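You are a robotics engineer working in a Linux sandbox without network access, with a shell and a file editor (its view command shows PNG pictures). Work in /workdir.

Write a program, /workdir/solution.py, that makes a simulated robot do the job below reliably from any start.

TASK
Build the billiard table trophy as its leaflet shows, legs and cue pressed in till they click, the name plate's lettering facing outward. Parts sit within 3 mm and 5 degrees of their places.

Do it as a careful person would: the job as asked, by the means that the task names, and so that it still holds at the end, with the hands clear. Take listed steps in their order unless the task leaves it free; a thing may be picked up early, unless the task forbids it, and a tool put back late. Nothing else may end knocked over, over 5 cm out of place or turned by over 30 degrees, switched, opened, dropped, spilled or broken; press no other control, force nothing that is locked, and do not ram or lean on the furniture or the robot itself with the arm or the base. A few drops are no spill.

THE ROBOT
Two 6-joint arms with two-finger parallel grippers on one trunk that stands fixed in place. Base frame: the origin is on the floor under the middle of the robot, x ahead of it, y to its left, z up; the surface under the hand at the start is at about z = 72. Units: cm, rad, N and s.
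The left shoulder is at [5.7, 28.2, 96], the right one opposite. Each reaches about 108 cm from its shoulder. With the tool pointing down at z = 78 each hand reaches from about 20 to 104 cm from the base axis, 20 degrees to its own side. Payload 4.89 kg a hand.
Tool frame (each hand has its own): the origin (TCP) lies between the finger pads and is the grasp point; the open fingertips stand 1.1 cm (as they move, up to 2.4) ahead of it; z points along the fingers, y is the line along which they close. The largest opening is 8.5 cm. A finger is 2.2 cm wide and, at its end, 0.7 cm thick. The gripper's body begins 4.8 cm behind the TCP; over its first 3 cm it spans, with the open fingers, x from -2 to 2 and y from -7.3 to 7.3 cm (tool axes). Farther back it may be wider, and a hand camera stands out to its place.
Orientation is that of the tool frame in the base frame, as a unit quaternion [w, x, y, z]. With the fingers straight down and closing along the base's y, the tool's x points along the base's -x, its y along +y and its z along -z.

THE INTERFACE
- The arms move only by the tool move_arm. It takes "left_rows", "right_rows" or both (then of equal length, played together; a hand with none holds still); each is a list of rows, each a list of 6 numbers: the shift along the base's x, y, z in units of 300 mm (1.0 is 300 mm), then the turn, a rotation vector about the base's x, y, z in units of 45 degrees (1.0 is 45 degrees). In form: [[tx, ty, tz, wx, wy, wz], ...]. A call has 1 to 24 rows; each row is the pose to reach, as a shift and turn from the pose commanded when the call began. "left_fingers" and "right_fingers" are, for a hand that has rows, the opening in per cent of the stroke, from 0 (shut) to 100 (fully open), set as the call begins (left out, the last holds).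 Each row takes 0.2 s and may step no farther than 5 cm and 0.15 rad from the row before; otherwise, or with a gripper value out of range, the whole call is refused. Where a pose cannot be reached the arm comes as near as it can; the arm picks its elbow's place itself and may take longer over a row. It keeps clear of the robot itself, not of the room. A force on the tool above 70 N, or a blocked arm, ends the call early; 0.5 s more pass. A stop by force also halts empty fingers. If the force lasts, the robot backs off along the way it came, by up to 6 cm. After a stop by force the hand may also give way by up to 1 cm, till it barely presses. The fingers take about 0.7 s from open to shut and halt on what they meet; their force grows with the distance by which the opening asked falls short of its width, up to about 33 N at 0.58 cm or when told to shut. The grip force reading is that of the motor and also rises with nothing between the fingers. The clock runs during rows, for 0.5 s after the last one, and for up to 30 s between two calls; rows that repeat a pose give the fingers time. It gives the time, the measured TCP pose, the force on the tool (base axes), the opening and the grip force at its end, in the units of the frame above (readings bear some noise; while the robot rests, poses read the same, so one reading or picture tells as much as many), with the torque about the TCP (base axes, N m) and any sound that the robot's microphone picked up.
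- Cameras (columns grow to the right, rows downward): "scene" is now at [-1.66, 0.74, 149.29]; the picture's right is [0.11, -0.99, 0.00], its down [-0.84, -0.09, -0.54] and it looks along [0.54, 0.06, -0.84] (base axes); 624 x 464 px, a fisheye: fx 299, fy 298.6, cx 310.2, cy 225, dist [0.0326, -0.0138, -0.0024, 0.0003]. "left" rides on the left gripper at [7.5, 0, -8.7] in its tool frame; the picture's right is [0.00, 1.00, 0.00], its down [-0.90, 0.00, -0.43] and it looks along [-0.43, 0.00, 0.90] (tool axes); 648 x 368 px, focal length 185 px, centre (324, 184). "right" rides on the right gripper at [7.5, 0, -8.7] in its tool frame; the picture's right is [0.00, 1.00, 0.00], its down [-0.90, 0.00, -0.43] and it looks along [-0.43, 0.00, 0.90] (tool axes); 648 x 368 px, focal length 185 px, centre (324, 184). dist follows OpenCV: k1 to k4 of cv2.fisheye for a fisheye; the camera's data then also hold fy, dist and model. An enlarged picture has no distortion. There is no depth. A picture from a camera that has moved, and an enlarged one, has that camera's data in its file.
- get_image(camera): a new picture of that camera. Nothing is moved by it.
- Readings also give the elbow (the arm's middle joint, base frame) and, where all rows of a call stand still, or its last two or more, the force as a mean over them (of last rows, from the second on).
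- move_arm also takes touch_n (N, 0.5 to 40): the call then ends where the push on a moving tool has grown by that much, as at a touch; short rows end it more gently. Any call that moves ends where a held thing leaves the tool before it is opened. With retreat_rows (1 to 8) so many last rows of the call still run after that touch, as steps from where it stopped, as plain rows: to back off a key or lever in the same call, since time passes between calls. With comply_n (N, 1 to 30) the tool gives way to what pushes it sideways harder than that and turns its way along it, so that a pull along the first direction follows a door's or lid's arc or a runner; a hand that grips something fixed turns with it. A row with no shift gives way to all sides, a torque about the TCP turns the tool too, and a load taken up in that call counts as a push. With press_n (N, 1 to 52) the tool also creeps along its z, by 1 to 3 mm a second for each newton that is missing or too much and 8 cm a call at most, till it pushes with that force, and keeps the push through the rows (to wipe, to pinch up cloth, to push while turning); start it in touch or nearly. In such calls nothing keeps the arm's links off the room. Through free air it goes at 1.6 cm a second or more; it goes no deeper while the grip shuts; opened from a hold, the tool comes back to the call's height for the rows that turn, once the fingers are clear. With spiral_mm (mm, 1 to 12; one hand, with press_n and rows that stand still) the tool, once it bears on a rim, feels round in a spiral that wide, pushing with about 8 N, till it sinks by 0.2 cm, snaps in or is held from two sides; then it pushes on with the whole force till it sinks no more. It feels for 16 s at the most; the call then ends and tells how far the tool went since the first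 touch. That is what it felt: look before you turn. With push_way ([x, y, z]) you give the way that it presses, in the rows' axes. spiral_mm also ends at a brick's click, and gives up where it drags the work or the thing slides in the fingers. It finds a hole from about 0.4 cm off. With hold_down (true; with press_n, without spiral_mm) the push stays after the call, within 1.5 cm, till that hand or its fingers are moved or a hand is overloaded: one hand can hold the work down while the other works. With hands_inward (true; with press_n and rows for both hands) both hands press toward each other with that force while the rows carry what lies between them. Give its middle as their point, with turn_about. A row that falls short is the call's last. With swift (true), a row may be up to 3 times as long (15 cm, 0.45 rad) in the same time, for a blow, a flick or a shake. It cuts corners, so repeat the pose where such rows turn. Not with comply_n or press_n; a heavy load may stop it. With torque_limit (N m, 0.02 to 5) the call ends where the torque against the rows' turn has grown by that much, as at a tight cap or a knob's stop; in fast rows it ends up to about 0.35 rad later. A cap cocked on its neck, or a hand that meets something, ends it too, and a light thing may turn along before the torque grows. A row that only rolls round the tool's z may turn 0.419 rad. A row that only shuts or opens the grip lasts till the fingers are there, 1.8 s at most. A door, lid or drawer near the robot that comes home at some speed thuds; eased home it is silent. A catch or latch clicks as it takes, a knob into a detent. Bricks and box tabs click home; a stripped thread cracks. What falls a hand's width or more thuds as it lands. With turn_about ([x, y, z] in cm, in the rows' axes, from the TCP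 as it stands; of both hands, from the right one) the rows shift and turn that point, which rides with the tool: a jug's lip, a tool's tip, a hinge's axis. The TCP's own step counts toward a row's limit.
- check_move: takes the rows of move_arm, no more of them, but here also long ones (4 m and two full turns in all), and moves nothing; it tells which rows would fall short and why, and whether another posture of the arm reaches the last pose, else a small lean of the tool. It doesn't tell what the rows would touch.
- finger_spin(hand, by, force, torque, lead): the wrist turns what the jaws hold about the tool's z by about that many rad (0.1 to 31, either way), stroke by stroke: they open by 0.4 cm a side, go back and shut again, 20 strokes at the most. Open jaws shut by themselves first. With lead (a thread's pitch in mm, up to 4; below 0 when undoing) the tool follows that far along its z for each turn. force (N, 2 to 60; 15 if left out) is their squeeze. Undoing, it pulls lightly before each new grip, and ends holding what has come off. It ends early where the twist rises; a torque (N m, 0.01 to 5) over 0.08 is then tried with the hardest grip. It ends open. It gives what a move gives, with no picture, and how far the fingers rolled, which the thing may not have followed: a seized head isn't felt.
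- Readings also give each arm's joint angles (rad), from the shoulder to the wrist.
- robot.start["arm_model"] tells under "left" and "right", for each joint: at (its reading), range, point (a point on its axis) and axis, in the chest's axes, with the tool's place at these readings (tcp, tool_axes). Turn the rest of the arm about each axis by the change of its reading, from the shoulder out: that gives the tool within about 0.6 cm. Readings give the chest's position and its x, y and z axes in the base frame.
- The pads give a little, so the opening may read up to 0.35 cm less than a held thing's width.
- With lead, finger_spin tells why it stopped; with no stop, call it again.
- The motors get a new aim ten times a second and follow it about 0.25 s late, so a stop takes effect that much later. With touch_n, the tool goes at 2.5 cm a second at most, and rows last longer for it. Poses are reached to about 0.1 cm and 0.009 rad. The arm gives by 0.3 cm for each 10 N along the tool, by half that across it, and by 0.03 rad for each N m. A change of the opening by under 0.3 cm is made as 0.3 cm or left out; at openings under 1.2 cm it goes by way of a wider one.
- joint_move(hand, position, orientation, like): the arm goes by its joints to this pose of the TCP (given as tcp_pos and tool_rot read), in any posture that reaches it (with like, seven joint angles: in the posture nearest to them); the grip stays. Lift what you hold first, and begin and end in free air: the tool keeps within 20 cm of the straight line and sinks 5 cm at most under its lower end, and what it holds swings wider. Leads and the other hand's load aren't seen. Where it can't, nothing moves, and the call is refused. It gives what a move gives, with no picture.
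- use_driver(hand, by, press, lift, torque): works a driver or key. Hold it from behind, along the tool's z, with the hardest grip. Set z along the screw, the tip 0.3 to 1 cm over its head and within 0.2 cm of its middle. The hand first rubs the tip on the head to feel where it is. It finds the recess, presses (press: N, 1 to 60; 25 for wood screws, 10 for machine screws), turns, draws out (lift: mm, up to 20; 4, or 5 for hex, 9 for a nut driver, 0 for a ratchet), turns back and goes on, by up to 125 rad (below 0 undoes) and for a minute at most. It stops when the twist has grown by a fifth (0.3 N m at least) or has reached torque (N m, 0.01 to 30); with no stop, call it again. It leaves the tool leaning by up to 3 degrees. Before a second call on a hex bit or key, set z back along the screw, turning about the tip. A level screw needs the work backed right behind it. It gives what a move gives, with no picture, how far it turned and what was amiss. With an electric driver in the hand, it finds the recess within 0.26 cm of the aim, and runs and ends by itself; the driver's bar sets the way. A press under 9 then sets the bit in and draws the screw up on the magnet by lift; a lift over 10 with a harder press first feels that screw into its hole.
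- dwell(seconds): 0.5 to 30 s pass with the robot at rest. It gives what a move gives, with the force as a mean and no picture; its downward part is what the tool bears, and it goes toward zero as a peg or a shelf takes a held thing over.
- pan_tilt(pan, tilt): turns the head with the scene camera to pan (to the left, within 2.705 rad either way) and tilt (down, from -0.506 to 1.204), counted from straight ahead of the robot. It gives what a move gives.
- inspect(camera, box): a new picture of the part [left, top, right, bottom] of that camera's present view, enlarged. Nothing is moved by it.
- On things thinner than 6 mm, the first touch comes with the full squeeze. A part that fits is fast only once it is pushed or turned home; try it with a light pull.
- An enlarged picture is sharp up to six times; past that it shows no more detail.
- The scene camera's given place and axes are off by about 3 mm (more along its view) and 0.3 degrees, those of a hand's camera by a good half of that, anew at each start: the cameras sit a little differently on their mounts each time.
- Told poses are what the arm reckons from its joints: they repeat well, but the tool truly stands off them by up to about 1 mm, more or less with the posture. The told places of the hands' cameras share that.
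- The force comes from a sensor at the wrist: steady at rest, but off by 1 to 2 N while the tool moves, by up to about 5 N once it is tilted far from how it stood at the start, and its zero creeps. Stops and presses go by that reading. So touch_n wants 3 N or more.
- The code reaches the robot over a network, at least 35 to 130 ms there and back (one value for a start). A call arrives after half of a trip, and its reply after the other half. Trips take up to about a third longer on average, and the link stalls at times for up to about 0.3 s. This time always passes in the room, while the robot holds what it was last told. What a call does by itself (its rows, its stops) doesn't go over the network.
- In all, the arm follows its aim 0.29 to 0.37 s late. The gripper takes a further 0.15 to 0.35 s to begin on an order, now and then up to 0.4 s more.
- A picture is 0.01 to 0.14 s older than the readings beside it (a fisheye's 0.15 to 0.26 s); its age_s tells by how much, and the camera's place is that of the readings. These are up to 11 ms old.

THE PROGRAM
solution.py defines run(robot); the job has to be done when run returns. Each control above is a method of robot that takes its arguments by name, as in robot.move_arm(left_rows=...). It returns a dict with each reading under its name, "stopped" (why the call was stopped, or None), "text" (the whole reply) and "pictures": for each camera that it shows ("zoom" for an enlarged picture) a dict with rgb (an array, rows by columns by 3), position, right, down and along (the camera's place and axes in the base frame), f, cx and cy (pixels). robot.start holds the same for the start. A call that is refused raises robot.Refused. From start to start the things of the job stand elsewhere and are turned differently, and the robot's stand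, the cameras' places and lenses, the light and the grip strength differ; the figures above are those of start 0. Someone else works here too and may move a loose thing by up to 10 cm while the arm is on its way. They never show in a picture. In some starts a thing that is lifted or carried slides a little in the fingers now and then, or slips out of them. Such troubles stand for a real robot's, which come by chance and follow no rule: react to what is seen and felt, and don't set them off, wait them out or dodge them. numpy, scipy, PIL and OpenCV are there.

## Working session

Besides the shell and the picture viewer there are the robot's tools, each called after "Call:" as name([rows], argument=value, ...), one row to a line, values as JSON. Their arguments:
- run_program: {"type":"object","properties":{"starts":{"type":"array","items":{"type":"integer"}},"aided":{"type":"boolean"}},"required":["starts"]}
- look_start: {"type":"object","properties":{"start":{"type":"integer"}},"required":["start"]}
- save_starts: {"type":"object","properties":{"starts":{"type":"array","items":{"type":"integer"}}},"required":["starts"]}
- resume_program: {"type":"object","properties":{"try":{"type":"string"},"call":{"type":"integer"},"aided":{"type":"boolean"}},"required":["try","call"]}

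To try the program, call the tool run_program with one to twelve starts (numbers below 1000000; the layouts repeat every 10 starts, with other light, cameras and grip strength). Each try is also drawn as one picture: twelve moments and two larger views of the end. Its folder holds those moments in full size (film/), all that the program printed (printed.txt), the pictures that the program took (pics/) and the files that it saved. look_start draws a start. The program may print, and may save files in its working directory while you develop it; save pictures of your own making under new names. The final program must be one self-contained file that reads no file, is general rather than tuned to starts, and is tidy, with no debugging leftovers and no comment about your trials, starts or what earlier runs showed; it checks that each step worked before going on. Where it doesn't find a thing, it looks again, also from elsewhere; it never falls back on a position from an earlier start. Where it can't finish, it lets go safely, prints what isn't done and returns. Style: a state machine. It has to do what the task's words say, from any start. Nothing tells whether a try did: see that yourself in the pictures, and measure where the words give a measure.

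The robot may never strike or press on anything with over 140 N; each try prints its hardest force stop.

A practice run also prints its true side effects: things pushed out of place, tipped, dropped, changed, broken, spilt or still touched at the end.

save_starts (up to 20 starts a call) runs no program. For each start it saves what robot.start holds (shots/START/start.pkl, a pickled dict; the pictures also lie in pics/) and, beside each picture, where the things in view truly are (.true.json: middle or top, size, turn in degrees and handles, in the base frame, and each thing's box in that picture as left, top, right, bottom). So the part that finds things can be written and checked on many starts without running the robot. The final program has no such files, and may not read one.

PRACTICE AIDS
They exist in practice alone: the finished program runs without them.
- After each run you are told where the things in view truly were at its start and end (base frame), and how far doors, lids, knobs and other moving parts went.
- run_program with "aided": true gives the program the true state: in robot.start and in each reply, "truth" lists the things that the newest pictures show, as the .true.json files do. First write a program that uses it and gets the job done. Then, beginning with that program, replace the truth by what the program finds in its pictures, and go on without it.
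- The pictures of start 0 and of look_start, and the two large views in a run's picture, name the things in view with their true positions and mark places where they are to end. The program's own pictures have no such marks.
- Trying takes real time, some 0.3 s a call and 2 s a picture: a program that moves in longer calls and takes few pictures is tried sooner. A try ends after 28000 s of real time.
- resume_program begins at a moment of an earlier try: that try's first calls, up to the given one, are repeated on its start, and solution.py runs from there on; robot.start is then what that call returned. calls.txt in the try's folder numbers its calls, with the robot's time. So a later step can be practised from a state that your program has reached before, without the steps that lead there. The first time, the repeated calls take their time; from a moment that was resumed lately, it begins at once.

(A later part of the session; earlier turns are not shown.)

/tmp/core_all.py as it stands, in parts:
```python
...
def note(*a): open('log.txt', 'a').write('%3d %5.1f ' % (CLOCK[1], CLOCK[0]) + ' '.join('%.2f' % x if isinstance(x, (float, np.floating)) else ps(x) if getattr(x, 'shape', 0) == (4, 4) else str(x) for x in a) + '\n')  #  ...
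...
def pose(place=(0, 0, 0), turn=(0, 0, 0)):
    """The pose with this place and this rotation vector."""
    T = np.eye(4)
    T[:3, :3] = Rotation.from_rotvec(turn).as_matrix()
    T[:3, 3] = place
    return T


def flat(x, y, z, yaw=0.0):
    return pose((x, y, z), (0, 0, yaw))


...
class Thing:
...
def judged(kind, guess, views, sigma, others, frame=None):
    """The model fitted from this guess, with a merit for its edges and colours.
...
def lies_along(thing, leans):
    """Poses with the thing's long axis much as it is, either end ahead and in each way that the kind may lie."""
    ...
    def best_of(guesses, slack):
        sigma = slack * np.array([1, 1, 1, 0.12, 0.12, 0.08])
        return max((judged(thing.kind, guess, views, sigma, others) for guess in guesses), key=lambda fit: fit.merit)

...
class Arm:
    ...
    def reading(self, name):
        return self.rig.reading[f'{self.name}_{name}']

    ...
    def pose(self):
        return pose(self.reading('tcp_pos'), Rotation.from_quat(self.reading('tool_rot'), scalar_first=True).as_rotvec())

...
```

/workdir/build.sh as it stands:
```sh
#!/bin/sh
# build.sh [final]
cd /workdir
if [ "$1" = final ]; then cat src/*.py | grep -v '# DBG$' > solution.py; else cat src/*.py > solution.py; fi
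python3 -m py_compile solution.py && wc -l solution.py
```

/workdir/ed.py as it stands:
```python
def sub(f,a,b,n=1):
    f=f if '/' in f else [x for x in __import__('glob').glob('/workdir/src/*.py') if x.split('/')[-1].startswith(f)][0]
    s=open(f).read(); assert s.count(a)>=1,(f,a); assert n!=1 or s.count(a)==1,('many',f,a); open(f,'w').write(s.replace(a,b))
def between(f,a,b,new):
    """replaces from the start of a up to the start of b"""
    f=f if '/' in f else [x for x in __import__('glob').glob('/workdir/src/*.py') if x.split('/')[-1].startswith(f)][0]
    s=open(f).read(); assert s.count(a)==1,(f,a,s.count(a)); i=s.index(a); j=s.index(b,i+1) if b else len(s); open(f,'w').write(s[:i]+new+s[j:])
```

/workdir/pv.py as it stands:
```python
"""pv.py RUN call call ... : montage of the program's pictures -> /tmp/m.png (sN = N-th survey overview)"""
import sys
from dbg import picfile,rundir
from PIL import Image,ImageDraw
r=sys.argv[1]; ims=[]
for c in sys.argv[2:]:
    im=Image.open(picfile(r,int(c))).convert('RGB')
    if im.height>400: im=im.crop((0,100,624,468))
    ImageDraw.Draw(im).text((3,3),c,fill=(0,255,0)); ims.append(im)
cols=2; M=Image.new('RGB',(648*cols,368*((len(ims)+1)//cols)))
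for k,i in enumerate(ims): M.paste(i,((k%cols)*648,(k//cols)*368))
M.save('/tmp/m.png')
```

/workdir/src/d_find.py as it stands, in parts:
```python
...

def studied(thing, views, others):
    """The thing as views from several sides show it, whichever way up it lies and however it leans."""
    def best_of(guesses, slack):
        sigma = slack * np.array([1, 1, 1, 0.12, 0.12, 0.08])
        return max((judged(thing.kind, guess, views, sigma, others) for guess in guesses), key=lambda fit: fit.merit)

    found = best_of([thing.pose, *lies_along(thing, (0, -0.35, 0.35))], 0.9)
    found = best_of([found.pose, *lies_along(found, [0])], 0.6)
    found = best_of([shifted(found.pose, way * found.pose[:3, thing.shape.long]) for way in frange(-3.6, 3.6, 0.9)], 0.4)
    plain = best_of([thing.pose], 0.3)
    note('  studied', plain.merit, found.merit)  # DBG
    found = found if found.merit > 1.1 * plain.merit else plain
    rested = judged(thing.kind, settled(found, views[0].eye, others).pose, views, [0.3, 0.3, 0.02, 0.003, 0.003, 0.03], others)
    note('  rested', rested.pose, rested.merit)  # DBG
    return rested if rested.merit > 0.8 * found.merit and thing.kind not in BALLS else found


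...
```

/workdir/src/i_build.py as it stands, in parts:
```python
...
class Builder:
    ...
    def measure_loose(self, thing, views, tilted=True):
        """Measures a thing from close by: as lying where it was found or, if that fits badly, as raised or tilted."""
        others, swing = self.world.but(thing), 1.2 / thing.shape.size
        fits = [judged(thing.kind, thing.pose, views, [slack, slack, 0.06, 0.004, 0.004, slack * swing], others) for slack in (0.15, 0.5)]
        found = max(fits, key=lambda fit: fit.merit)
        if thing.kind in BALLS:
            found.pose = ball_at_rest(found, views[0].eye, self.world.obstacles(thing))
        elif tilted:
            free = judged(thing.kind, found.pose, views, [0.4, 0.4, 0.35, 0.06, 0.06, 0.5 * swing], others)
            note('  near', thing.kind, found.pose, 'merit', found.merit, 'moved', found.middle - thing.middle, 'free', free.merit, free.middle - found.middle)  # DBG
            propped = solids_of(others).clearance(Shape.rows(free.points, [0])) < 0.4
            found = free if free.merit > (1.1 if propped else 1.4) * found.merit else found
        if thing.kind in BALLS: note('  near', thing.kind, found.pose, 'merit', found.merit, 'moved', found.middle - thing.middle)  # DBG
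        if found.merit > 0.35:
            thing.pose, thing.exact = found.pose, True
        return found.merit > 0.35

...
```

```bash
cd /workdir && python dbg.py 027_start28 list 284 305; sed -n 1,60p dbg.py
```

```text
156:289:end slate 157:289:end slate 158:289:end slate 159:289:end slate 160:289:end slate 161:289:end slate 162:289:end slate 163:289:end slate 164:289:end slate 165:289:end slate 166:289:end slate 167:289:end slate 168:289:end slate 169:289:end slate 170:289:end slate 171:289:end slate 172:289:end slate 173:289:end slate 174:289:end slate 175:289:end slate 176:289:end slate 177:293:end slate 178:293:end slate 179:293:end slate 180:293:holder 181:293:holder 182:301:end slate 183:304:end slate 184:304:end slate 185:304:end slate
"""dbg.py RUN out idx...   draws recorded fits;  dbg.py RUN list [from to]"""
import sys,pickle,os
from devlib import *
C=core()
def rundir(r): return glob.glob(f'/workdir/runs/{r}*')[0] if not os.path.isdir(r) else r
def records(r):
    out=[]
    with open(rundir(r)+'/fits.pkl','rb') as f:
        while True:
            try: out.append(pickle.load(f))
            except EOFError: return out
def solids(d): return C.Solids(d['poses'],d['halves'],d['kinds'])
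def picfile(r,call):
    d=rundir(r); ids=[int(l.split()[0]) for l in open(d+'/calls.txt') if l.split()[3]=='inspect']
    fs=sorted(glob.glob(d+'/pics/*_zoom.png'),key=lambda f:int(os.path.basename(f).split('_')[0]))
    return fs[ids.index(call)-len(ids)]
def views(r,rec):
    out=[]
    for i,cam,bench,bl in rec['views']:
        f=[picfile(r,i)]
        v=C.View(load(f[0]),bench,blockers=solids(bl)); v.camera=cam; out.append(v)
    return out
def shape(kind):
    if kind in C.SHAPES: return C.SHAPES[kind]
    s=C.Shape().add(C.SHAPES['plinth'],np.eye(4))
    for st in C.leaflet_steps()[:kind+1]:
        if st.kind not in C.BALLS: s.add(C.SHAPES[st.kind],st.seat)
    return s.done()
def survey(r,first=None):
    d=rundir(r); L=[l.split() for l in open(d+'/calls.txt')]
    k=[i for i,l in enumerate(L) if l[3]=='pan_tilt'][first or 0]
    ids=[]
    for l in L[k+2:]:
        if l[3]!='inspect': break
        ids.append(int(l[0]))
    return C.View(C.merged([load(picfile(r,i)) for i in ids],1400),C.bench_colour(load(d+'/pics/000_scene.png')['rgb']))
if __name__=='__main__':
    r=sys.argv[1]; R=records(r)
    if sys.argv[2]=='list':
        a,b=map(int,sys.argv[3:5])
        print(' '.join(f"{i}:{x['call']}:{x['kind']}" for i,x in enumerate(R) if a<=x['call']<=b))
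    else:
        ims=[]
        for a in sys.argv[2:]:
            call,kind,*k=a.split(':'); k=int(k[0]) if k else 0
            rec=[x for x in R if x['call']==int(call) and str(x['kind']).startswith(kind)][-1]
            v=views(r,rec)[k]; ims.append(overlay(C,v,[(shape(rec['kind']),rec['pose'],solids(rec['blockers']))],1))
        stack([ims[i:i+2] for i in range(0,len(ims),2)],'/tmp/m.png')
```

```bash
cd /workdir && python dbg.py 027_start28 278:end 289:end:0 289:end:1 293:end 301:end 304:end
```

```text
(no output)
```

View /tmp/m.png

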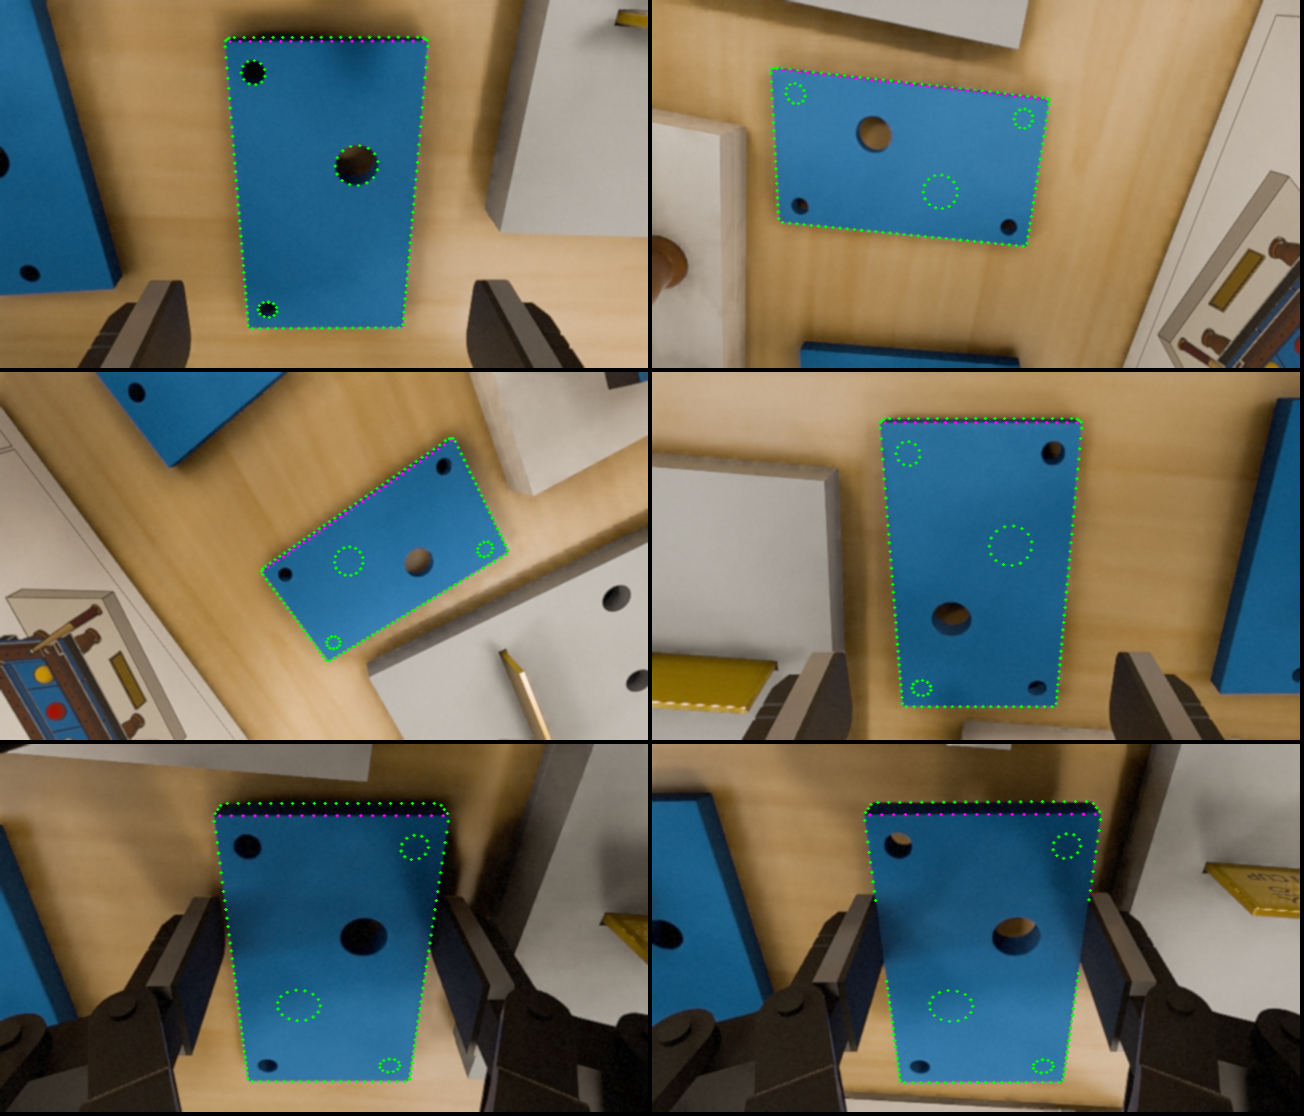

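```bash
cd /workdir && sed -n 1,8p runs/027_start28/log.txt | cut -c1-700; awk '/CHOOSE white ball/{f=1} f{print} /CHOOSE red ball/{if(f)exit}' runs/027_start28/log.txt | cut -c1-330 | head -60; echo ------; grep -B12 -A12 "no grip" runs/027_start40/log.txt | cut -c1-200
```

```text
  0   0.0 == SURVEY 
 11  10.9    plh(68 5 73)84 hor(73 29 73)85 let(104 5 85)70 let(103 72 85)47 scd(83 49 80)40 bar(75 49 73)87 abs(71 72 81)43 ene(85 -8 72)94 ene(86 16 72)93 mie(85 5 72)86 bem(53 -7 74)92 bem(54 -19 74)85 lol(67 -18 73)89 lol(73 -18 73)88 shl(97 -22 73)84 shl(84 -26 73)82 leg(51 17 73)77 leg(50 10 73)76 leg(59 20 73)76 leg(91 27 73)69 cue(85 34 80)84 ple(80 28 74)80 yel(80 44 73)89 rel(84 3 74)88 red(61 49 73)87 nut(68 56 73)85 nut(68 49 73)83 yed(61 55 73)82 yed(61 42 73)79 nut(56 41 72)56
 11  10.9 == CALIBRATE 
 19  57.7   drifts [-0.01  0.   -0.    0.01 -0.01 -0.    0.    0.01 -0.01 -0.   -0.01  0.  ] cost 27.71
 19  57.7   camera left (-0.15 -0.13 0.56 | 0.1 -0.0 0.0) (68.19 4.63 72.04 | 0.1 -0.0 -90.0) [1.   0.99 0.96 0.99]
 28  79.6   drifts [ 0.01  0.    0.01  0.   -0.   -0.   -0.01 -0.01 -0.   -0.    0.01 -0.  ] cost 25.72
 28  79.6   camera right (-0.07 -0.15 -0.03 | -0.0 -0.1 0.0) (68.26 4.64 72.01 | 0.0 0.0 -90.0) [0.99 0.99 0.91 0.99]
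 28  79.6 == CHOOSE rear left leg
634 976.7 == CHOOSE white ball
634 976.7 !! not found
634 976.7 == SURVEY 
645 986.1    whl(54 39 73)68
645 986.1 == CHOOSE white ball
645 986.1 == STUDY 
649 996.9   studied 0.74 0.75
649 996.9   rested (53.42 38.79 73.13 | 6.7 -13.6 -0.8) 0.74
649 996.9   study white ball (53.42 38.79 73.15 | 0.0 -0.0 -0.0) 0.74 moved [-0.18 -0.2   0.05] 0.00
649 996.9 == CHOOSE white ball
649 996.9   pick left white ball (53.42 38.79 75.02 | -180.0 0.0 -165.0) cost 3.75
649 996.9 == APPROACH 
652 1008.1   near white ball (53.42 38.78 73.15 | 0.0 -0.0 -0.0) merit 0.93 moved [ 0.   -0.01 -0.  ]
652 1008.1   pick (53.42 38.78 75.02 | -180.0 0.0 -150.0) cost 3.75 open 3.10 None
652 1008.1 == GRASP 
656 1018.5   there 0.56 1.00 [-0.04  0.03 -0.02]
657 1020.4   down (-0.07 0.07 0.00 | -0.1 0.1 -0.0) width 2.21 2.20 40.80 [-0.2, 0.3, 1.3]
658 1022.6 == CARRY 
659 1022.6   held 0 [0.61 0.61 0.62] (0.01 0.03 0.02 | -0.0 -0.0 0.0)
659 1022.6   place (71.19 9.31 83.85 | 180.0 -0.0 -180.0) drop 0.55 cost 3.41
661 1032.1 == ALIGN 
662 1032.1   held 0 [0.7 0.7 0.7] (-0.00 -0.04 -0.00 | 0.0 -0.0 -0.0)
663 1032.1   work q 0.76 moved (-0.05 -0.08 0.02 | -0.2 0.4 0.1)
668 1039.3   aligned [0.04 0.01 1.46]
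668 1039.3 == INSERT 
669 1041.0   insert 4.00 left -0.06 [-0.07 -0.02  0.49] [-0.3, 0.1, 0.2]
670 1041.0   held 0 [0.56 0.55 0.55] (-0.02 0.00 -0.01 | -0.0 -0.0 -0.0)
671 1041.0   work q 0.72 moved (0.05 -0.00 -0.03 | -0.1 -0.3 -0.0)
671 1041.0   gauged [-0.06 -0.01  0.56]
671 1041.0 == RELEASE 
673 1046.1 == CHECK 
676 1048.0   work q 0.73 moved (-0.07 0.01 0.01 | 0.0 0.4 0.0)
676 1048.0   placed (0.01 -0.06 -0.00 | 0.0 0.0 0.0) merit 0.82 [-0.06 -0.01 -0.  ]
676 1048.0 == CHOOSE red ball
------
104 195.2     push 80.98 16.30 1.23
105 196.5   pressed True felt -0.03
106 198.0 == CHECK 
109 199.7   work q 0.97 moved (-0.00 0.04 0.04 | -0.1 -0.0 -0.0)
109 199.7   placed (-0.02 -0.04 0.06 | -0.2 0.2 -0.0) merit 0.70 [-0.05  0.02  0.06]
109 199.7 == CHOOSE front left leg
109 199.7   pick left leg (97.12 39.21 74.89 | 180.0 -30.0 83.8) cost 3.68
109 199.7 == APPROACH 
112 204.0   near leg (96.69 43.71 73.06 | -0.1 88.9 -95.9) merit 0.82 moved [-0.94 -0.42 -0.02] free 0.82 [-0.   -0.   -0.01]
112 204.0   pick (96.17 38.63 74.81 | 180.0 -38.0 84.2) cost 2.89 open 3.17 None
112 204.0 == GRASP 
118 213.2   short (0.32 0.01 -0.49 | 0.1 -0.2 0.0)
119 215.3 !! no grip
119 215.3 == STUDY 
123 225.2   studied 0.76 0.76
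123 225.2   rested (96.69 43.73 73.02 | 49.0 87.2 -47.0) 0.76
123 225.2   study leg (96.69 43.73 73.02 | 49.0 87.2 -47.0) 0.76 moved [-0.01  0.03  0.  ] 0.04
123 225.2 == CHOOSE front left leg
123 225.2   pick left leg (62.84 43.64 74.74 | 180.0 -45.0 -20.0) cost 5.46
123 225.2 == APPROACH 
126 231.3   near leg (67.27 41.52 73.08 | 0.3 89.0 160.2) merit 0.74 moved [-0.48 -0.33 -0.01] free 0.73 [0. 0. 0.]
126 231.3   pick (62.27 43.69 74.95 | 171.0 -45.0 -20.1) cost 6.92 open 2.72 None
126 231.3 == GRASP 
132 240.4   there 0.67 0.93 [0.01 0.05 0.01]
133 241.8   down (-0.04 0.00 -0.04 | -0.1 -0.3 0.3) width 2.37 2.27 31.90 [-0.3, 0.1, -1.0]
--
159 280.9     push 81.00 19.00 1.16
160 282.2   pressed True felt -0.02
161 283.7 == CHECK 
164 285.4   work q 0.93 moved (0.02 0.01 0.02 | -0.0 0.1 0.0)
164 285.4   placed (0.00 -0.05 0.06 | -0.4 0.0 -0.0) merit 0.60 [-0.05 -0.    0.06]
164 285.4 == CHOOSE front right leg
164 285.4   pick left leg (96.15 38.67 74.81 | 180.0 -38.0 84.0) cost 2.85
164 285.4 == APPROACH 
167 290.2   near leg (96.67 43.69 73.07 | 50.2 87.3 -45.6) merit 0.81 moved [-0.   -0.04  0.05] free 0.81 [-0.    0.01 -0.03]
167 290.2   pick (96.16 38.65 74.83 | 180.0 -38.0 84.2) cost 2.88 open 3.17 None
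167 290.2 == GRASP 
173 299.8   short (0.14 0.08 -0.26 | -0.7 -0.3 0.3)
174 301.9 !! no grip
174 301.9 == STUDY 
178 311.5   studied 0.79 0.79
178 311.5   rested (96.69 43.73 73.01 | 48.9 87.2 -47.1) 0.78
178 311.5   study leg (96.69 43.73 73.01 | 48.9 87.2 -47.1) 0.78 moved [ 0.01  0.03 -0.06] 0.00
178 311.5 == CHOOSE front right leg
178 311.5   pick left leg (96.18 38.82 74.87 | 180.0 -30.0 84.0) cost 6.21
178 311.5 == APPROACH 
182 322.0   near leg (96.66 43.69 73.06 | 51.3 87.3 -44.5) merit 0.81 moved [-0.02 -0.04  0.04] free 0.81 [-0.  0. -0.]
182 322.0   pick (96.16 38.80 74.88 | -180.0 -30.0 84.2) cost 6.25 open 3.17 None
182 322.0 == GRASP 
186 328.4   there 0.78 1.00 [ 0.02  0.   -0.03]
187 329.8   down (-0.01 0.02 0.03 | 0.0 0.2 -0.4) width 2.27 2.27 31.80 [1.5, -0.4, -0.5]
```

```bash
cd /workdir && sed -n 112,122p runs/027_start40/calls.txt | cut -c1-260; grep -n "^11[3-9] " runs/027_start40/log.txt | cut -c1-200; cat src/f_arm.py
```

```text
112 204.2 s inspect
113 205.6 s move_arm
114 207.9 s move_arm
115 209.0 s move_arm
116 210.1 s move_arm
117 211.2 s move_arm
118 213.2 s move_arm
119 215.3 s move_arm
120 220.4 s move_arm
121 220.5 s inspect
122 225.2 s move_arm
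81:118 213.2   short (0.32 0.01 -0.49 | 0.1 -0.2 0.0)
82:119 215.3 !! no grip
83:119 215.3 == STUDY 
# ---------------------------------------------------------------------------- the hands and arms

DOWN = pose(turn=(0, np.pi, 0))
STROKE = 8.53
CAMERA = (7.5, 0, -8.7)
STIFFNESS = 33.0        # N for each cm that the arm gives along the tool
UPPER_ARM, FOREARM, ARM_OFFSET, WRIST_SIDE, WRIST_LINK, TOOL_LENGTH = 42.5, 39.2, 13.4, 12.7, 10.0, 24.2


def tip_ahead(width):
    """How far the fingertips stand ahead of the TCP at this opening."""
    return np.sqrt(5.75 ** 2 - (3.7 - (STROKE - width) / 2) ** 2) - 3.3


@lru_cache(maxsize=None)
def hand_shapes(width):
    """Models of the fingers, of the links and body, and of the camera, in the tool's frame."""
    tip, gap = tip_ahead(width), width / 2
    fingers, body, camera = Shape(0.28), Shape(0.7), Shape(0.7)
    for frame in (np.eye(4), flat(0, 0, 0, np.pi)):
        fingers.box(both(1.1), (gap, gap + 0.7), (tip - 3.8, tip), BLACK, frame)
        fingers.box(both(0.75), (gap + 0.7, gap + 1.35), (tip - 3.0, tip - 0.7), BLACK, frame)
        body.box(both(1.0), (gap + 0.6, gap + 2.0), (tip - 3.9, tip - 3.0), BLACK, frame)
        body.box(both(1.4), (gap + 0.6, gap + 3.2), (tip - 5.6, tip - 3.9), BLACK, frame)
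        body.box(both(1.4), (3.0, max(6.3, gap + 3.1)), (-9.0, tip - 5.4), BLACK, frame)
        knuckle = frame @ pose((0, 1.27, -7.7), (-np.arcsin((gap - 0.57) / 5.75), 0, 0))
        body.box(both(1.95), both(0.55), (2.0, 6.3), BLACK, knuckle)
    body.box(both(2.0), both(3.8), (-7.8, -4.8), BLACK).box(both(3.3), both(4.0), (-10.2, -7.8), BLACK)
    body.lathe(0, 0, [(-19, 3.9), (-10.2, 3.9)], BLACK).box((-5.4, -3.5), both(1.8), (-12, -8.2), BLACK)
    camera.box((6.6, 9.8), both(1.4), (-11.4, -8.2), BLACK).box((3.5, 7), both(1.4), (-12.5, -10.5), BLACK)
    return fingers.done(), body.done(), camera.done()


@lru_cache(maxsize=None)
def hand_points(width):
    """Points all over the hand, each with the room that it wants round it."""
    return np.vstack([Shape.rows(shape.points, [room]) for shape, room in zip(hand_shapes(width), (0, 0.25, 0.4))])


def hand_solids(tool, width):
    return sum((shape.solids for shape in hand_shapes(round(width, 1))), Solids()).at(tool)


def oriented(place, yaw, tilt=(0, 0, 0)):
    """The tool pointing down, turned by yaw and then tilted by a level rotation vector."""
    return pose(place, tilt) @ flat(0, 0, 0, yaw) @ DOWN


def yaw_and_tilt(T):
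    axis = np.cross(-Z, T[:3, 2])
    tilt = unit(axis) * np.arctan2(np.linalg.norm(axis), -T[2, 2])
    return yaw_of(pose(turn=-tilt) @ T @ inv(DOWN)), tilt


def wrapped(angle):
    return (angle + np.pi) % (2 * np.pi) - np.pi


@dataclass
class Posture:
    stretch: float          # from the shoulder to the wrist
    spin: float             # of the last joint
    yaw: float              # of the tool, counted on the way that the last joint can turn
    links: np.ndarray       # balls that cover the wrist and forearm

    @property
    def reached(self):
        return 25 < self.stretch < UPPER_ARM + FOREARM - 0.6 and abs(self.spin) < 3.0


class Interrupted(Exception):
    """A move did not go as planned: the arm met something, or its part left the fingers."""


class Rig:
    """The robot, its newest readings and a count of the snaps that it has heard."""

    def __init__(self, robot):
        self.robot, self.reading = robot, robot.start
        self.arms = [Arm(self, 'left', 1), Arm(self, 'right', -1)]
        self.bench = bench_colour(robot.start['pictures']['scene']['rgb'])
        self.snaps = 0
        self.mover = self.arms[0]           # the arm that was moved last

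    def order(self, control, **arguments):
        if CLOCK[1] > 1400: raise SystemError('too many calls')  # DBG
        self.reading = getattr(self.robot, control)(**arguments)
        self.snaps += 'snap' in self.reading.get('heard', '')
        CLOCK[:] = self.reading['time_s'], CLOCK[1] + 1  # DBG
        if self.reading.get('heard'): note('    HEARD', self.reading['heard'])  # DBG
        if self.reading['stopped'] and 'as much as was asked' not in self.reading['stopped']: note('    STOP', self.reading['stopped'][:110])  # DBG
        return self.reading

    def enlarged(self, camera, box):
        CLOCK[1] += 1  # DBG
        return self.robot.inspect(camera=camera, box=[int(edge) for edge in box])['pictures']['zoom']


class Arm:
    def __init__(self, rig, name, side):
        self.rig, self.name, self.side = rig, name, side
        self.shoulder = np.add(rig.reading['chest position'], rig.robot.start['arm_model'][name]['point'][0])
        self.parked = oriented((40, 62 * side, 112), 0)
        picture = rig.robot.start['pictures'][name]
        self.first_view = View(picture, bench_colour(picture['rgb']))
        self.mount = inv(self.pose) @ self.first_view.told
        self.camera_error = np.eye(4)
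        self.calibrated = False
        self.loaded = False                 # it is meant to hold a part
        self.misses = []                    # grips that have failed since the last good one
        self.last_hold = None               # where it was last known to do so

    def reading(self, name):
        return self.rig.reading[f'{self.name}_{name}']

    @property
    def pose(self):
        return pose(self.reading('tcp_pos'), Rotation.from_quat(self.reading('tool_rot'), scalar_first=True).as_rotvec())

    @property
    def width(self):
        return float(np.clip(self.reading('gripper_width'), 0, STROKE))

    @property
    def holding(self):
        return self.width > 0.2 and self.reading('grasp_force') > 8

    @property
    def solids(self):
        """The parts of the hand that may hide something from its camera."""
        fingers, body, _ = hand_shapes(round(self.width, 1))
        hand = fingers.solids + body.solids
        return Solids(self.pose @ hand.poses, hand.halves + 0.08, hand.kinds)

    @property
    def bulk(self):
        """The hand and forearm, as things in the other arm's way."""
        links = self.posture(self.pose).links
        balls = Solids([pose(link[:3]) for link in links], links[:, [3, 3, 3]], [SPHERE] * len(links))
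        return hand_solids(self.pose, self.width) + balls

    @property
    def other(self):
        return next(arm for arm in self.rig.arms if arm is not self)

    def posture(self, T):
        along = T[:3, 2]
        centre = T[:3, 3] - TOOL_LENGTH * along
        x, y, _ = centre - self.shoulder
        heading = np.arctan2(y, x) + self.side * np.arcsin(ARM_OFFSET / max(np.hypot(x, y), ARM_OFFSET))
        across = np.array([-np.sin(heading), np.cos(heading), 0])
        link = unit(np.cross(along, across))
        bend = centre - WRIST_LINK * link
        wrist = bend + WRIST_SIDE * self.side * across
        stretch, out = np.linalg.norm(wrist - self.shoulder), unit(wrist - self.shoulder)
        part = (stretch ** 2 + UPPER_ARM ** 2 - FOREARM ** 2) / (2 * stretch)
        elbow = self.shoulder + part * out + np.sqrt(max(UPPER_ARM ** 2 - part ** 2, 0)) * np.cross(out, across)
        spin = np.arctan2(np.cross(link, T[:3, 0]) @ along, -link @ T[:3, 0])
        joints = [centre + 5 * along, centre - 2 * along, bend - link, wrist + 2 * self.side * across]
        balls = np.vstack([joints, np.linspace(centre, bend, 3), np.linspace(bend, wrist, 4)[1:], np.linspace(wrist, elbow, 10)[1:]])
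        return Posture(stretch, spin, heading + spin + wrapped(yaw_and_tilt(T)[0] - heading - spin), Shape.rows(balls, [5.2]))

    def between(self, A, B, step, turn_step=0.13):
        """Poses on the straight way from A (left out) to B."""
        yaws = np.array([self.posture(T).yaw for T in (A, B)])
        tilts = np.array([yaw_and_tilt(T)[1] for T in (A, B)])
        turn = abs(yaws[1] - yaws[0]) + np.linalg.norm(tilts[1] - tilts[0])
        count = max(1, int(np.ceil(max(np.linalg.norm(B[:3, 3] - A[:3, 3]) / step, turn / turn_step))))
        shares = np.column_stack([np.linspace(1, 0, count + 1), np.linspace(0, 1, count + 1)])[1:]
        return [oriented(share @ [A[:3, 3], B[:3, 3]], share @ yaws, share @ tilts) for share in shares]

    def play(self, poses, width=None, **options):
        """Goes through the poses, one to a row; gives the reason for a stop, if there was one."""
        self.rig.mover = self
        while poses:
            start = self.pose
            shifts = np.array([T[:3, 3] - start[:3, 3] for T in poses[:24]])
            turns = np.array([turn_of(T @ inv(start)) for T in poses[:24]])
            count = 1 + np.argmax(np.append(np.linalg.norm(np.diff(turns, axis=0), axis=1) > 0.146, True))
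            order, poses = {f'{self.name}_rows': np.hstack([shifts / 30, turns / deg(45)])[:count].tolist()}, poses[count:]
            if width is not None:
                order[f'{self.name}_fingers'] = float(np.clip(100 * width / STROKE, 0, 100))
            stop = self.rig.order('move_arm', **order, **options)['stopped']
            if self.loaded and (not self.holding or 'left the tool' in (stop or '')):
                self.last_hold = start
                raise Interrupted('it moved in the fingers')
            if stop:
                return stop
            width = None
        return None

    def through(self, corners, step):
        poses = []
        for A, B in zip([self.pose, *corners], corners):
            poses += self.between(A, B, step) + [B]
        return poses

    def go(self, poses, width=None, **options):
        if self.play(poses, width, **options):
            raise Interrupted('the arm was stopped on its way')

    def move(self, *corners, width=None, step=3.5):
        """Goes through free air."""
        self.go(self.through(corners, step), width)

    def settle(self, target):
        """Takes out what the joints' friction has left of a move."""
        for _ in range(3):
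            distance, angle = gap_between(self.pose, target)
            if distance + 4 * angle < 0.06 or self.play(self.between(self.pose, target, distance / 2 + 1e-6, 1)[:1] * 2):
                break

    def feel(self, target, force=4.0, step=0.2):
        """Goes straight toward the target, but only till something is touched."""
        return self.play(self.between(self.pose, target, step, 0.03), touch_n=force)

    def push(self, force):
        """Pushes down ever harder, till something snaps or the force is there, and eases off again."""
        snaps, zero = self.rig.snaps, self.reading('ft_force')[2]
        for _ in range(10):
            missing = force - self.reading('ft_force')[2] + zero
            note('    push', self.pose[2, 3], force - missing, self.width)  # DBG
            deeper = raised(self.pose, -min(missing / STIFFNESS, 0.5))
            if self.rig.snaps > snaps or missing < 2 or self.play(self.between(self.pose, deeper, 0.1) + [deeper]):
                break
        self.move(raised(self.pose, (self.reading('ft_force')[2] - zero) / STIFFNESS), step=0.3)
        return self.rig.snaps > snaps

    def grip(self, width=None):
        """Sets the fingers with the arm at rest; with no width, it just takes new readings."""
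        self.play([self.pose], width)

    def pixels(self, tool, points):
        """Where the hand's camera has these points, and how far ahead of it they are."""
        seen = carry(inv(tool @ self.mount), points)
        depth = np.maximum(seen[:, 2:], 3)
        return self.first_view.centre + self.first_view.focal * seen[:, :2] / depth, depth

    def in_sight(self, tool, points, obstacles):
        """Which of the points the hand's camera sees from this pose of the tool."""
        fingers, body, _ = hand_shapes(round(self.width, 1))
        hidden = (obstacles + (fingers.solids + body.solids).at(tool)).hide(points, carry(tool, CAMERA))
        return ~hidden & self.first_view.shows(self.pixels(tool, points)[0])

    def look(self, points, margin=1.0, tiles=1):
        """A view from the hand's camera that just holds these points, made of tiles x tiles enlarged pictures."""
        first, (pixels, depth) = self.first_view, self.pixels(self.pose, points)
        spans = np.clip([pixels - first.focal * margin / depth, pixels + first.focal * margin / depth], 0, first.size)
        low, high = spans.min((0, 1)), spans.max((0, 1))
        size = first.size * max(1 / 6, *((high - low) / first.size))
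        corner = np.clip((low + high - size) / 2, 0, first.size - size)
        corners = [corner + size * cell / tiles for cell in product(range(tiles), repeat=2)]
        boxes = [[*np.floor(c), *np.minimum(np.ceil(c + size / tiles) + 1, first.size)] for c in corners]
        pictures = [self.rig.enlarged(self.name, box) for box in boxes]
        picture = merged(pictures, pictures[0]['f']) if tiles > 1 else pictures[0]
        hands = self.solids + self.other.solids if self.other.loaded else self.solids
        return View(picture, first.bench, self.camera_error, hands)
```

```bash
cd /workdir && head -3 runs/027_start40/log.txt | cut -c1-700; python pv.py 027_start40 112 121 123 167
```

```text
  0   0.0 == SURVEY 
 11  11.4    plh(70 11 73)81 hor(74 34 73)75 let(104 10 85)58 let(103 78 85)44 scd(87 58 80)37 bar(76 54 73)76 abs(71 77 82)34 mie(86 10 72)93 ene(87 19 72)91 ene(86 -0 72)89 bem(52 -0 74)90 bem(51 -12 74)81 lol(84 -15 73)78 lol(76 -16 73)74 shl(66 -10 73)93 shl(90 -15 73)80 leg(50 33 73)79 leg(50 20 73)76 leg(65 44 73)67 leg(98 42 73)60 cue(86 39 80)76 ple(80 33 74)73 nut(69 54 73)82 rel(88 48 73)82 red(62 54 73)82 nut(69 61 73)80 nut(69 47 73)76 yel(77 30 75)70 whl(57 19 73)64
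 11  11.4 == CALIBRATE 
```

View /tmp/m.png

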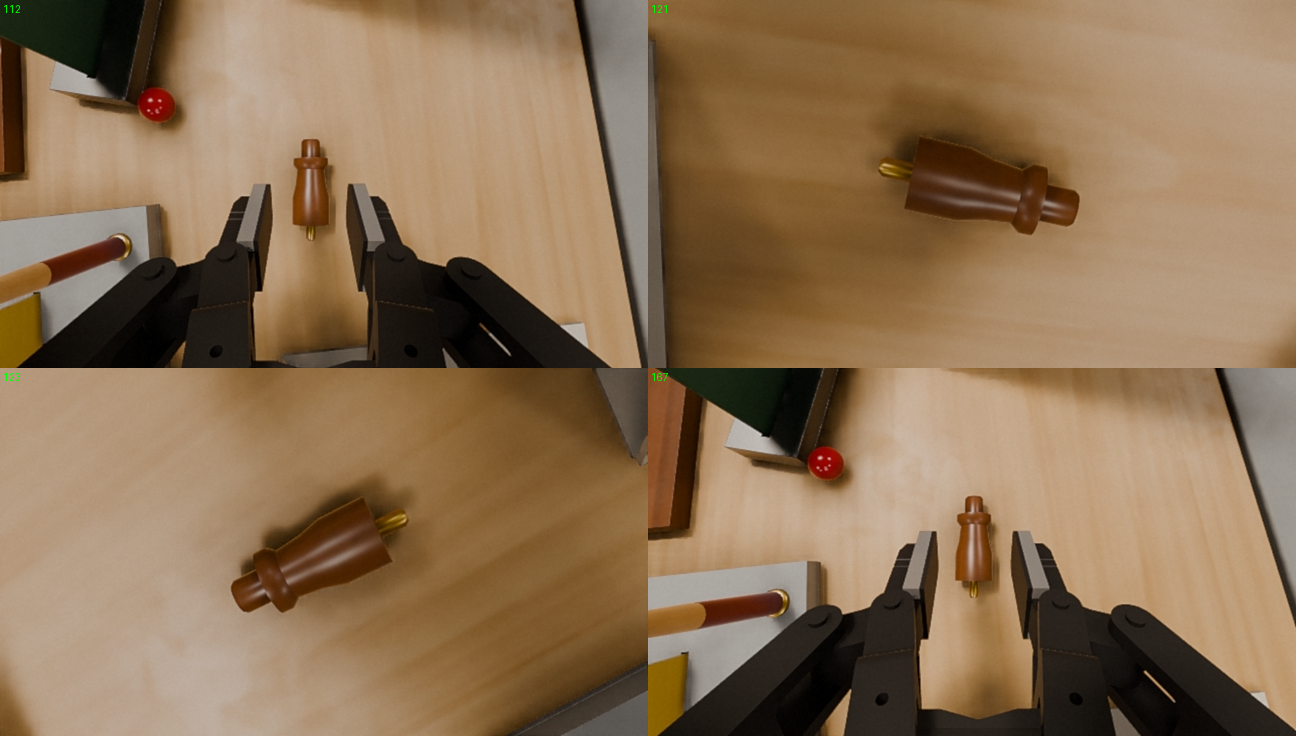

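```bash
cd /workdir && ls runs/027_start40/state1*.pkl && cat > e15.py <<'EOF'
from ed import *
sub('f',"""        if self.reading['stopped'] and 'as much as was asked' not in self.reading['stopped']: note('    STOP', self.reading['stopped'][:110])  # DBG
""","""        if self.reading['stopped']: note('    touch' if 'as much as was asked' in self.reading['stopped'] else '    STOP', self.reading['stopped'][:110] * ('as much as was asked' not in self.reading['stopped']), self.mover.reading('ft_force'), self.mover.reading('torque'))  # DBG
""")
sub('d','''def studied(thing, views, others):''','''def half_turned(thing):
    """The thing's pose with its ends the other way round."""
    return flat(*thing.middle, np.pi) @ pose(-thing.middle) @ thing.pose


def studied(thing, views, others):''')
sub('d','''    plain = best_of([thing.pose], 0.3)
''','''    found = best_of([found.pose, *lies_along(found, [0])], 0.3)
    plain = best_of([thing.pose], 0.3)
''')
sub('i','''            free = judged(thing.kind, found.pose, views, [0.4, 0.4, 0.35''','''            turned = judged(thing.kind, half_turned(found), views, [0.3, 0.3, 0.06, 0.004, 0.004, 0.3 * swing], others)
            note('  turned', turned.merit / max(found.merit, 0.01))  # DBG
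            found = turned if turned.merit > 1.2 * found.merit else found
            free = judged(thing.kind, found.pose, views, [0.4, 0.4, 0.35''')
EOF
python e15.py && ./build.sh && echo "027_start40 109 1" > resume.txt
```

```text
runs/027_start40/state109.pkl
runs/027_start40/state123.pkl
runs/027_start40/state164.pkl
runs/027_start40/state178.pkl
2457 solution.py
```

Call:
resume_program(try="027_start40", call=109)

```text
start 40: the program ran to its end; ended at 288 s after 54 calls; force stops 0; side effects: none; picture: runs/028_start40/film.png
truly, at the start (base frame, cm): marble trophy plinth middle [69.5, 10.7, 73.3], turned -89.0 degrees; pinned trophy beam middle [50.9, -12.8, 73.9], turned 172.0 degrees; end slate middle [85.8, 18.6, 72.4], turned -85.0 degrees; short cushion rail middle [89.7, -15.3, 72.7], turned -171.0 degrees; long cushion rail middle [83.2, -15.6, 72.7], turned -84.0 degrees; pinned trophy beam middle [51.3, -0.5, 73.9], turned 47.0 degrees; end slate middle [85.1, -0.7, 72.4], turned -91.0 degrees; short cushion rail middle [65.1, -10.2, 72.7], turned -162.0 degrees; long cushion rail middle [75.2, -16.2, 72.7], turned -108.0 degrees; middle slate middle [85.0, 9.7, 72.4], turned -90.0 degrees; white trophy ball middle [56.3, 18.4, 73.1], turned 32.0 degrees; red trophy ball middle [87.3, 47.1, 73.1], turned -170.0 degrees; yellow trophy ball middle [75.9, 29.5, 74.9], turned -114.0 degrees; brass name plate middle [79.8, 32.5, 74.3], turned -90.0 degrees; turned trophy leg middle [64.4, 42.7, 73.1], turned 62.0 degrees; turned trophy leg middle [49.3, 32.4, 73.1], turned 145.0 degrees
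truly, at the end (base frame, cm): marble trophy plinth middle [69.5, 10.7, 73.3], turned -89.0 degrees; pinned trophy beam middle [50.9, -12.8, 73.9], turned 172.0 degrees; end slate middle [85.8, 18.6, 72.4], turned -85.0 degrees; short cushion rail middle [89.7, -15.3, 72.7], turned -171.0 degrees; long cushion rail middle [83.2, -15.6, 72.7], turned -84.0 degrees; pinned trophy beam middle [51.3, -0.5, 73.9], turned 47.0 degrees; end slate middle [85.1, -0.7, 72.4], turned -91.0 degrees; short cushion rail middle [65.1, -10.2, 72.7], turned -162.0 degrees; long cushion rail middle [75.2, -16.2, 72.7], turned -108.0 degrees; middle slate middle [85.0, 9.7, 72.4], turned -90.0 degrees; white trophy ball middle [56.3, 18.4, 73.1], turned 32.0 degrees; red trophy ball middle [87.3, 47.1, 73.1], turned -170.0 degrees; yellow trophy ball middle [75.9, 29.5, 74.9], turned -114.0 degrees; brass name plate middle [79.8, 32.5, 74.3], turned -90.0 degrees; turned trophy leg middle [66.4, 17.2, 76.5], turned 171.0 degrees; turned trophy leg middle [75.2, 17.4, 76.5], turned 176.0 degrees
front left leg: no grip
Not done: front right leg, rear beam, front beam, left slate, right slate, middle slate, left rail, right rail, rear rail, front rail, white ball, red ball, yellow ball, cue, name plate
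```

```bash
cd /workdir && head -20 runs/028_start40/log.txt | cut -c1-200; ls runs/028_start40/film | head -20
```

```text
110 201.0 == CHOOSE front left leg
110 201.0   pick left leg (97.12 39.21 74.89 | 180.0 -30.0 83.8) cost 3.68
110 201.0 == APPROACH 
113 205.2   turned 0.22
113 205.2   near leg (96.65 43.69 73.08 | -0.1 88.9 -95.9) merit 0.83 moved [-0.98 -0.44 -0.  ] free 0.82 [-0. -0. -0.]
113 205.2   pick (96.13 38.62 74.82 | 180.0 -38.0 84.1) cost 2.87 open 3.17 None
113 205.2 == GRASP 
119 214.5     touch  [1.0, -0.5, -1.1] [0.15, 0.15, 0.11]
119 214.5   short (0.21 0.05 -0.33 | -0.5 0.3 0.1)
120 216.6 !! no grip
120 216.6 == STUDY 
124 226.5   studied 0.80 0.80
124 226.5   rested (96.70 43.75 72.97 | 46.7 87.1 -49.6) 0.74
124 226.5   study leg (96.70 43.75 72.97 | 46.7 87.1 -49.6) 0.74 moved [ 0.02  0.06 -0.05] 0.04
124 226.5 == CHOOSE front left leg
124 226.5   pick left leg (62.84 43.64 74.74 | 180.0 -45.0 -20.0) cost 5.46
124 226.5 == APPROACH 
127 232.9   turned 0.30
127 232.9   near leg (67.26 41.52 73.08 | 0.3 89.0 160.2) merit 0.72 moved [-0.48 -0.33 -0.01] free 0.73 [-0. -0.  0.]
127 232.9   pick (62.27 43.69 74.94 | 171.0 -45.0 -20.1) cost 6.93 open 2.72 None
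00_0s.png
01_53s.png
02_68s.png
03_85s.png
04_98s.png
05_120s.png
06_135s.png
07_164s.png
08_184s.png
09_222s.png
10_249s.png
11_288s.png
```

```bash
cd /workdir && cat st.py && cat src/g_plan.py | sed -n 1,130p
```

```text
"""offline Builder from a dumped state"""
import pickle,glob,types
from devlib import *
C=core()
def builder(run,call):
    d=glob.glob(f'/workdir/runs/{run}*')[0]
    S=pickle.load(open(f'{d}/state{call}.pkl','rb'))
    robot=types.SimpleNamespace(start=pickle.load(open(sorted(glob.glob('/workdir/shots/*/start.pkl'))[0],'rb')))
    B=C.Builder(robot)
    B.world.area=S['area']; B.world.things=[C.Thing(k,p,m,1.0,e) for k,p,m,e in S['things']]
    for s,i in zip(B.steps,S['parts']): s.part=None if i is None else B.world.things[i]
    B.scene=types.SimpleNamespace(eye=np.array([-1.,0,149])); return B
# ---------------------------------------------------------------------------- grips and paths

TWO_WAYS = ('beam', 'middle slate')


@dataclass
class Hold:
    """Where the pads meet a part, in the part's frame."""
    point: tuple
    axis: np.ndarray
    width: float
    depth: float = 1.2          # how far at most the fingertips go past the point
    cost: float = 0.0
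    leeway: float = 0.0         # how far beside the pads' middle the point may lie


@dataclass
class Pick:
    """A pose in which the hand can close on a part, and the part's pose in the hand then.

    With a stroke, the fingers are shut and push the part along that way instead.
    """
    arm: Arm
    thing: Thing
    tool: np.ndarray
    opening: float
    width: float
    held: np.ndarray
    cost: float
    stroke: np.ndarray = None

    def backed(self, distance):
        """The tool's pose so far back on the way in: upward, but keeping the part between the fingers."""
        closing = self.tool[:3, 1]
        return shifted(self.tool, distance * unit(Z - closing * closing[2]))


@dataclass
class Place:
    """The pose at which the hand lets go of a part: drop above the part's goal."""
    goal: np.ndarray
    drop: float
    cost: float
    held: np.ndarray            # the part's pose in the hand that this was planned for

    def tool(self, held, height=0.0):
        return raised(self.goal, height) @ inv(held)


def holds(thing):
    kind, shape = thing.kind, thing.shape
    up = thing.pose[2, :3]
    round_about = [flat(0, 0, 0, yaw)[:3, 0] @ thing.pose[:3, :3] for yaw in np.arange(12) * deg(15)]
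    if kind in BALLS:
        return [Hold((0, 0, 0), axis, 2.2, 0.55, leeway=0.4) for axis in round_about]
    if kind in TURNED:
        stands = up[2] > 0.7
        axes = [unit(axis * [1, 1, 0]) for axis in round_about] if stands else [unit(np.cross(Z, up))]
        if kind == 'cue':
            return [Hold((0, 0, 9.0), axis, 0.95, 1.3) if stands else Hold((0, 0, 5.3), axis, 1.12) for axis in axes]
        others = [] if stands else [Hold((0, 0, 3.4), axes[0], 2.27, 1.0, 1.5), Hold((0, 0, 3.1), Z, 6.2, 0.8, 2.5, 0.45)]
        return [Hold((0, 0, 4.35), axis, 2.27, 1.0) for axis in axes] + others
    width, centre = shape.high - shape.low, shape.middle
    if kind == 'plate' and abs(up[2]) > 0.7:
        return [Hold(centre + np.sign(up[2]) * Z, X, 8.0, 1.0)]
    if kind == 'plate':
        return [Hold(centre + x * X, Z, width[2], cost=abs(x)) for x in (0, -1.2, 1.2)]
    if 'slate' in kind:
        return [Hold((0, y, 0.6), X, width[0], cost=0.5 * abs(y)) for y in (0, -1.5, 1.5)]
    if thing.toppled:
        thick = BEAM_TOP if kind == 'beam' else width[2]
        ways = product(both(2 * width[0] / 9), ((Y, width[1]), (Z, thick)))
        return [Hold((x, centre[1], thick / 2), axis, across) for x, (axis, across) in ways]
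    return [Hold((x, centre[1], 0.9), Y, width[1], cost=0.5 * abs(x)) for x in np.arange(-2, 3) * width[0] / 9]


def hand_at(tool, width):
    points = hand_points(round(width, 1))
    return np.column_stack([carry(tool, points[:, :3]), points[:, 3]])


def hand_balls(arm, tool, width, posture=None):
    return np.vstack([hand_at(tool, width), (posture or arm.posture(tool)).links])


def released(width):
    """The opening at which the fingers are clear of a part this wide."""
    return min(width + 0.5, STROKE)


def strain(posture):
    return 0.5 * max(0, posture.stretch - 76) + 3 * max(0, abs(posture.spin) - 2.6)


def tightness(room):
    return 5 * max(0.0, 0.6 - room)


def grips(thing):
    """Ways to close on the part: cost, pose of the tool, opening, width and the part's pose in the hand."""
    axes = np.vstack([thing.pose[:3, :3].T, -thing.pose[:3, :3].T])
    up = Z if thing.kind in BALLS + TURNED else axes[axes[:, 2].argmax()]
    floor, found = (thing.points @ up).min() + max(0, BENCH_Z - thing.points[:, 2].min()), []
    lies = thing.kind in TURNED and thing.pose[2, 2] < 0.7
    square = thing.kind == 'cue' or thing.kind == 'plate' and thing.toppled
    levels = {'middle slate': [(0.42, 0)], 'end slate': [(0.22, 0)], 'plate': [(-0.05, 0)], 'cue': [(0.12, 0)]}.get(
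        thing.kind, [(0.22, 0)] if thing.kind in BALLS + TURNED else [(0.25, 0), (0.75, 1.5)])
    for hold in holds(thing):
        point, axis = carry(thing.pose, hold.point), thing.pose[:3, :3] @ hold.axis
        if abs(axis[2]) > 0.5:
            continue
        tip = tip_ahead(hold.width)
        raising = lies and not hold.leeway
        tilts = (0, 12, 22, 30, 38, 45, 52, 60) if raising else (0,) if square else (0, 12, 24, 36, 48)
        sideways = [(0, 0, 0, 0)]       # lean toward a finger, twist, shift along the pads, cost
        if hold.leeway:
            sideways += [(0, 0, shift, 1.0) for shift in both(hold.leeway)]
        if thing.kind in BALLS:
            sideways += [(lean, 0, 0, 2.5) for lean in both(12)]
        elif hold.width < 2.5 and (lies or thing.kind not in TURNED):
            sideways += [(lean, 0, 0, 2.5) for lean in both(9)]
        if 'slate' in thing.kind:
            sideways += [(0, twist, 0, 0.4 * abs(twist)) for twist in (-9, -5, 5, 9)]
        for closing in (axis, -axis):
            straight = np.eye(4)
            straight[:3, 2] = unit(closing * (closing @ up) - up)
            straight[:3, 0], straight[:3, 1], straight[:3, 3] = np.cross(closing, straight[:3, 2]), closing, point
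            for tilt in sorted({sign * tilt for tilt in tilts for sign in (-1, 1)}):
                for (lean, twist, shift, side_cost), (level, level_cost) in product(sideways, levels):
                    pad = pose((0.7 * np.sin(deg(tilt)) + shift, 0, hold.depth - tip))
```

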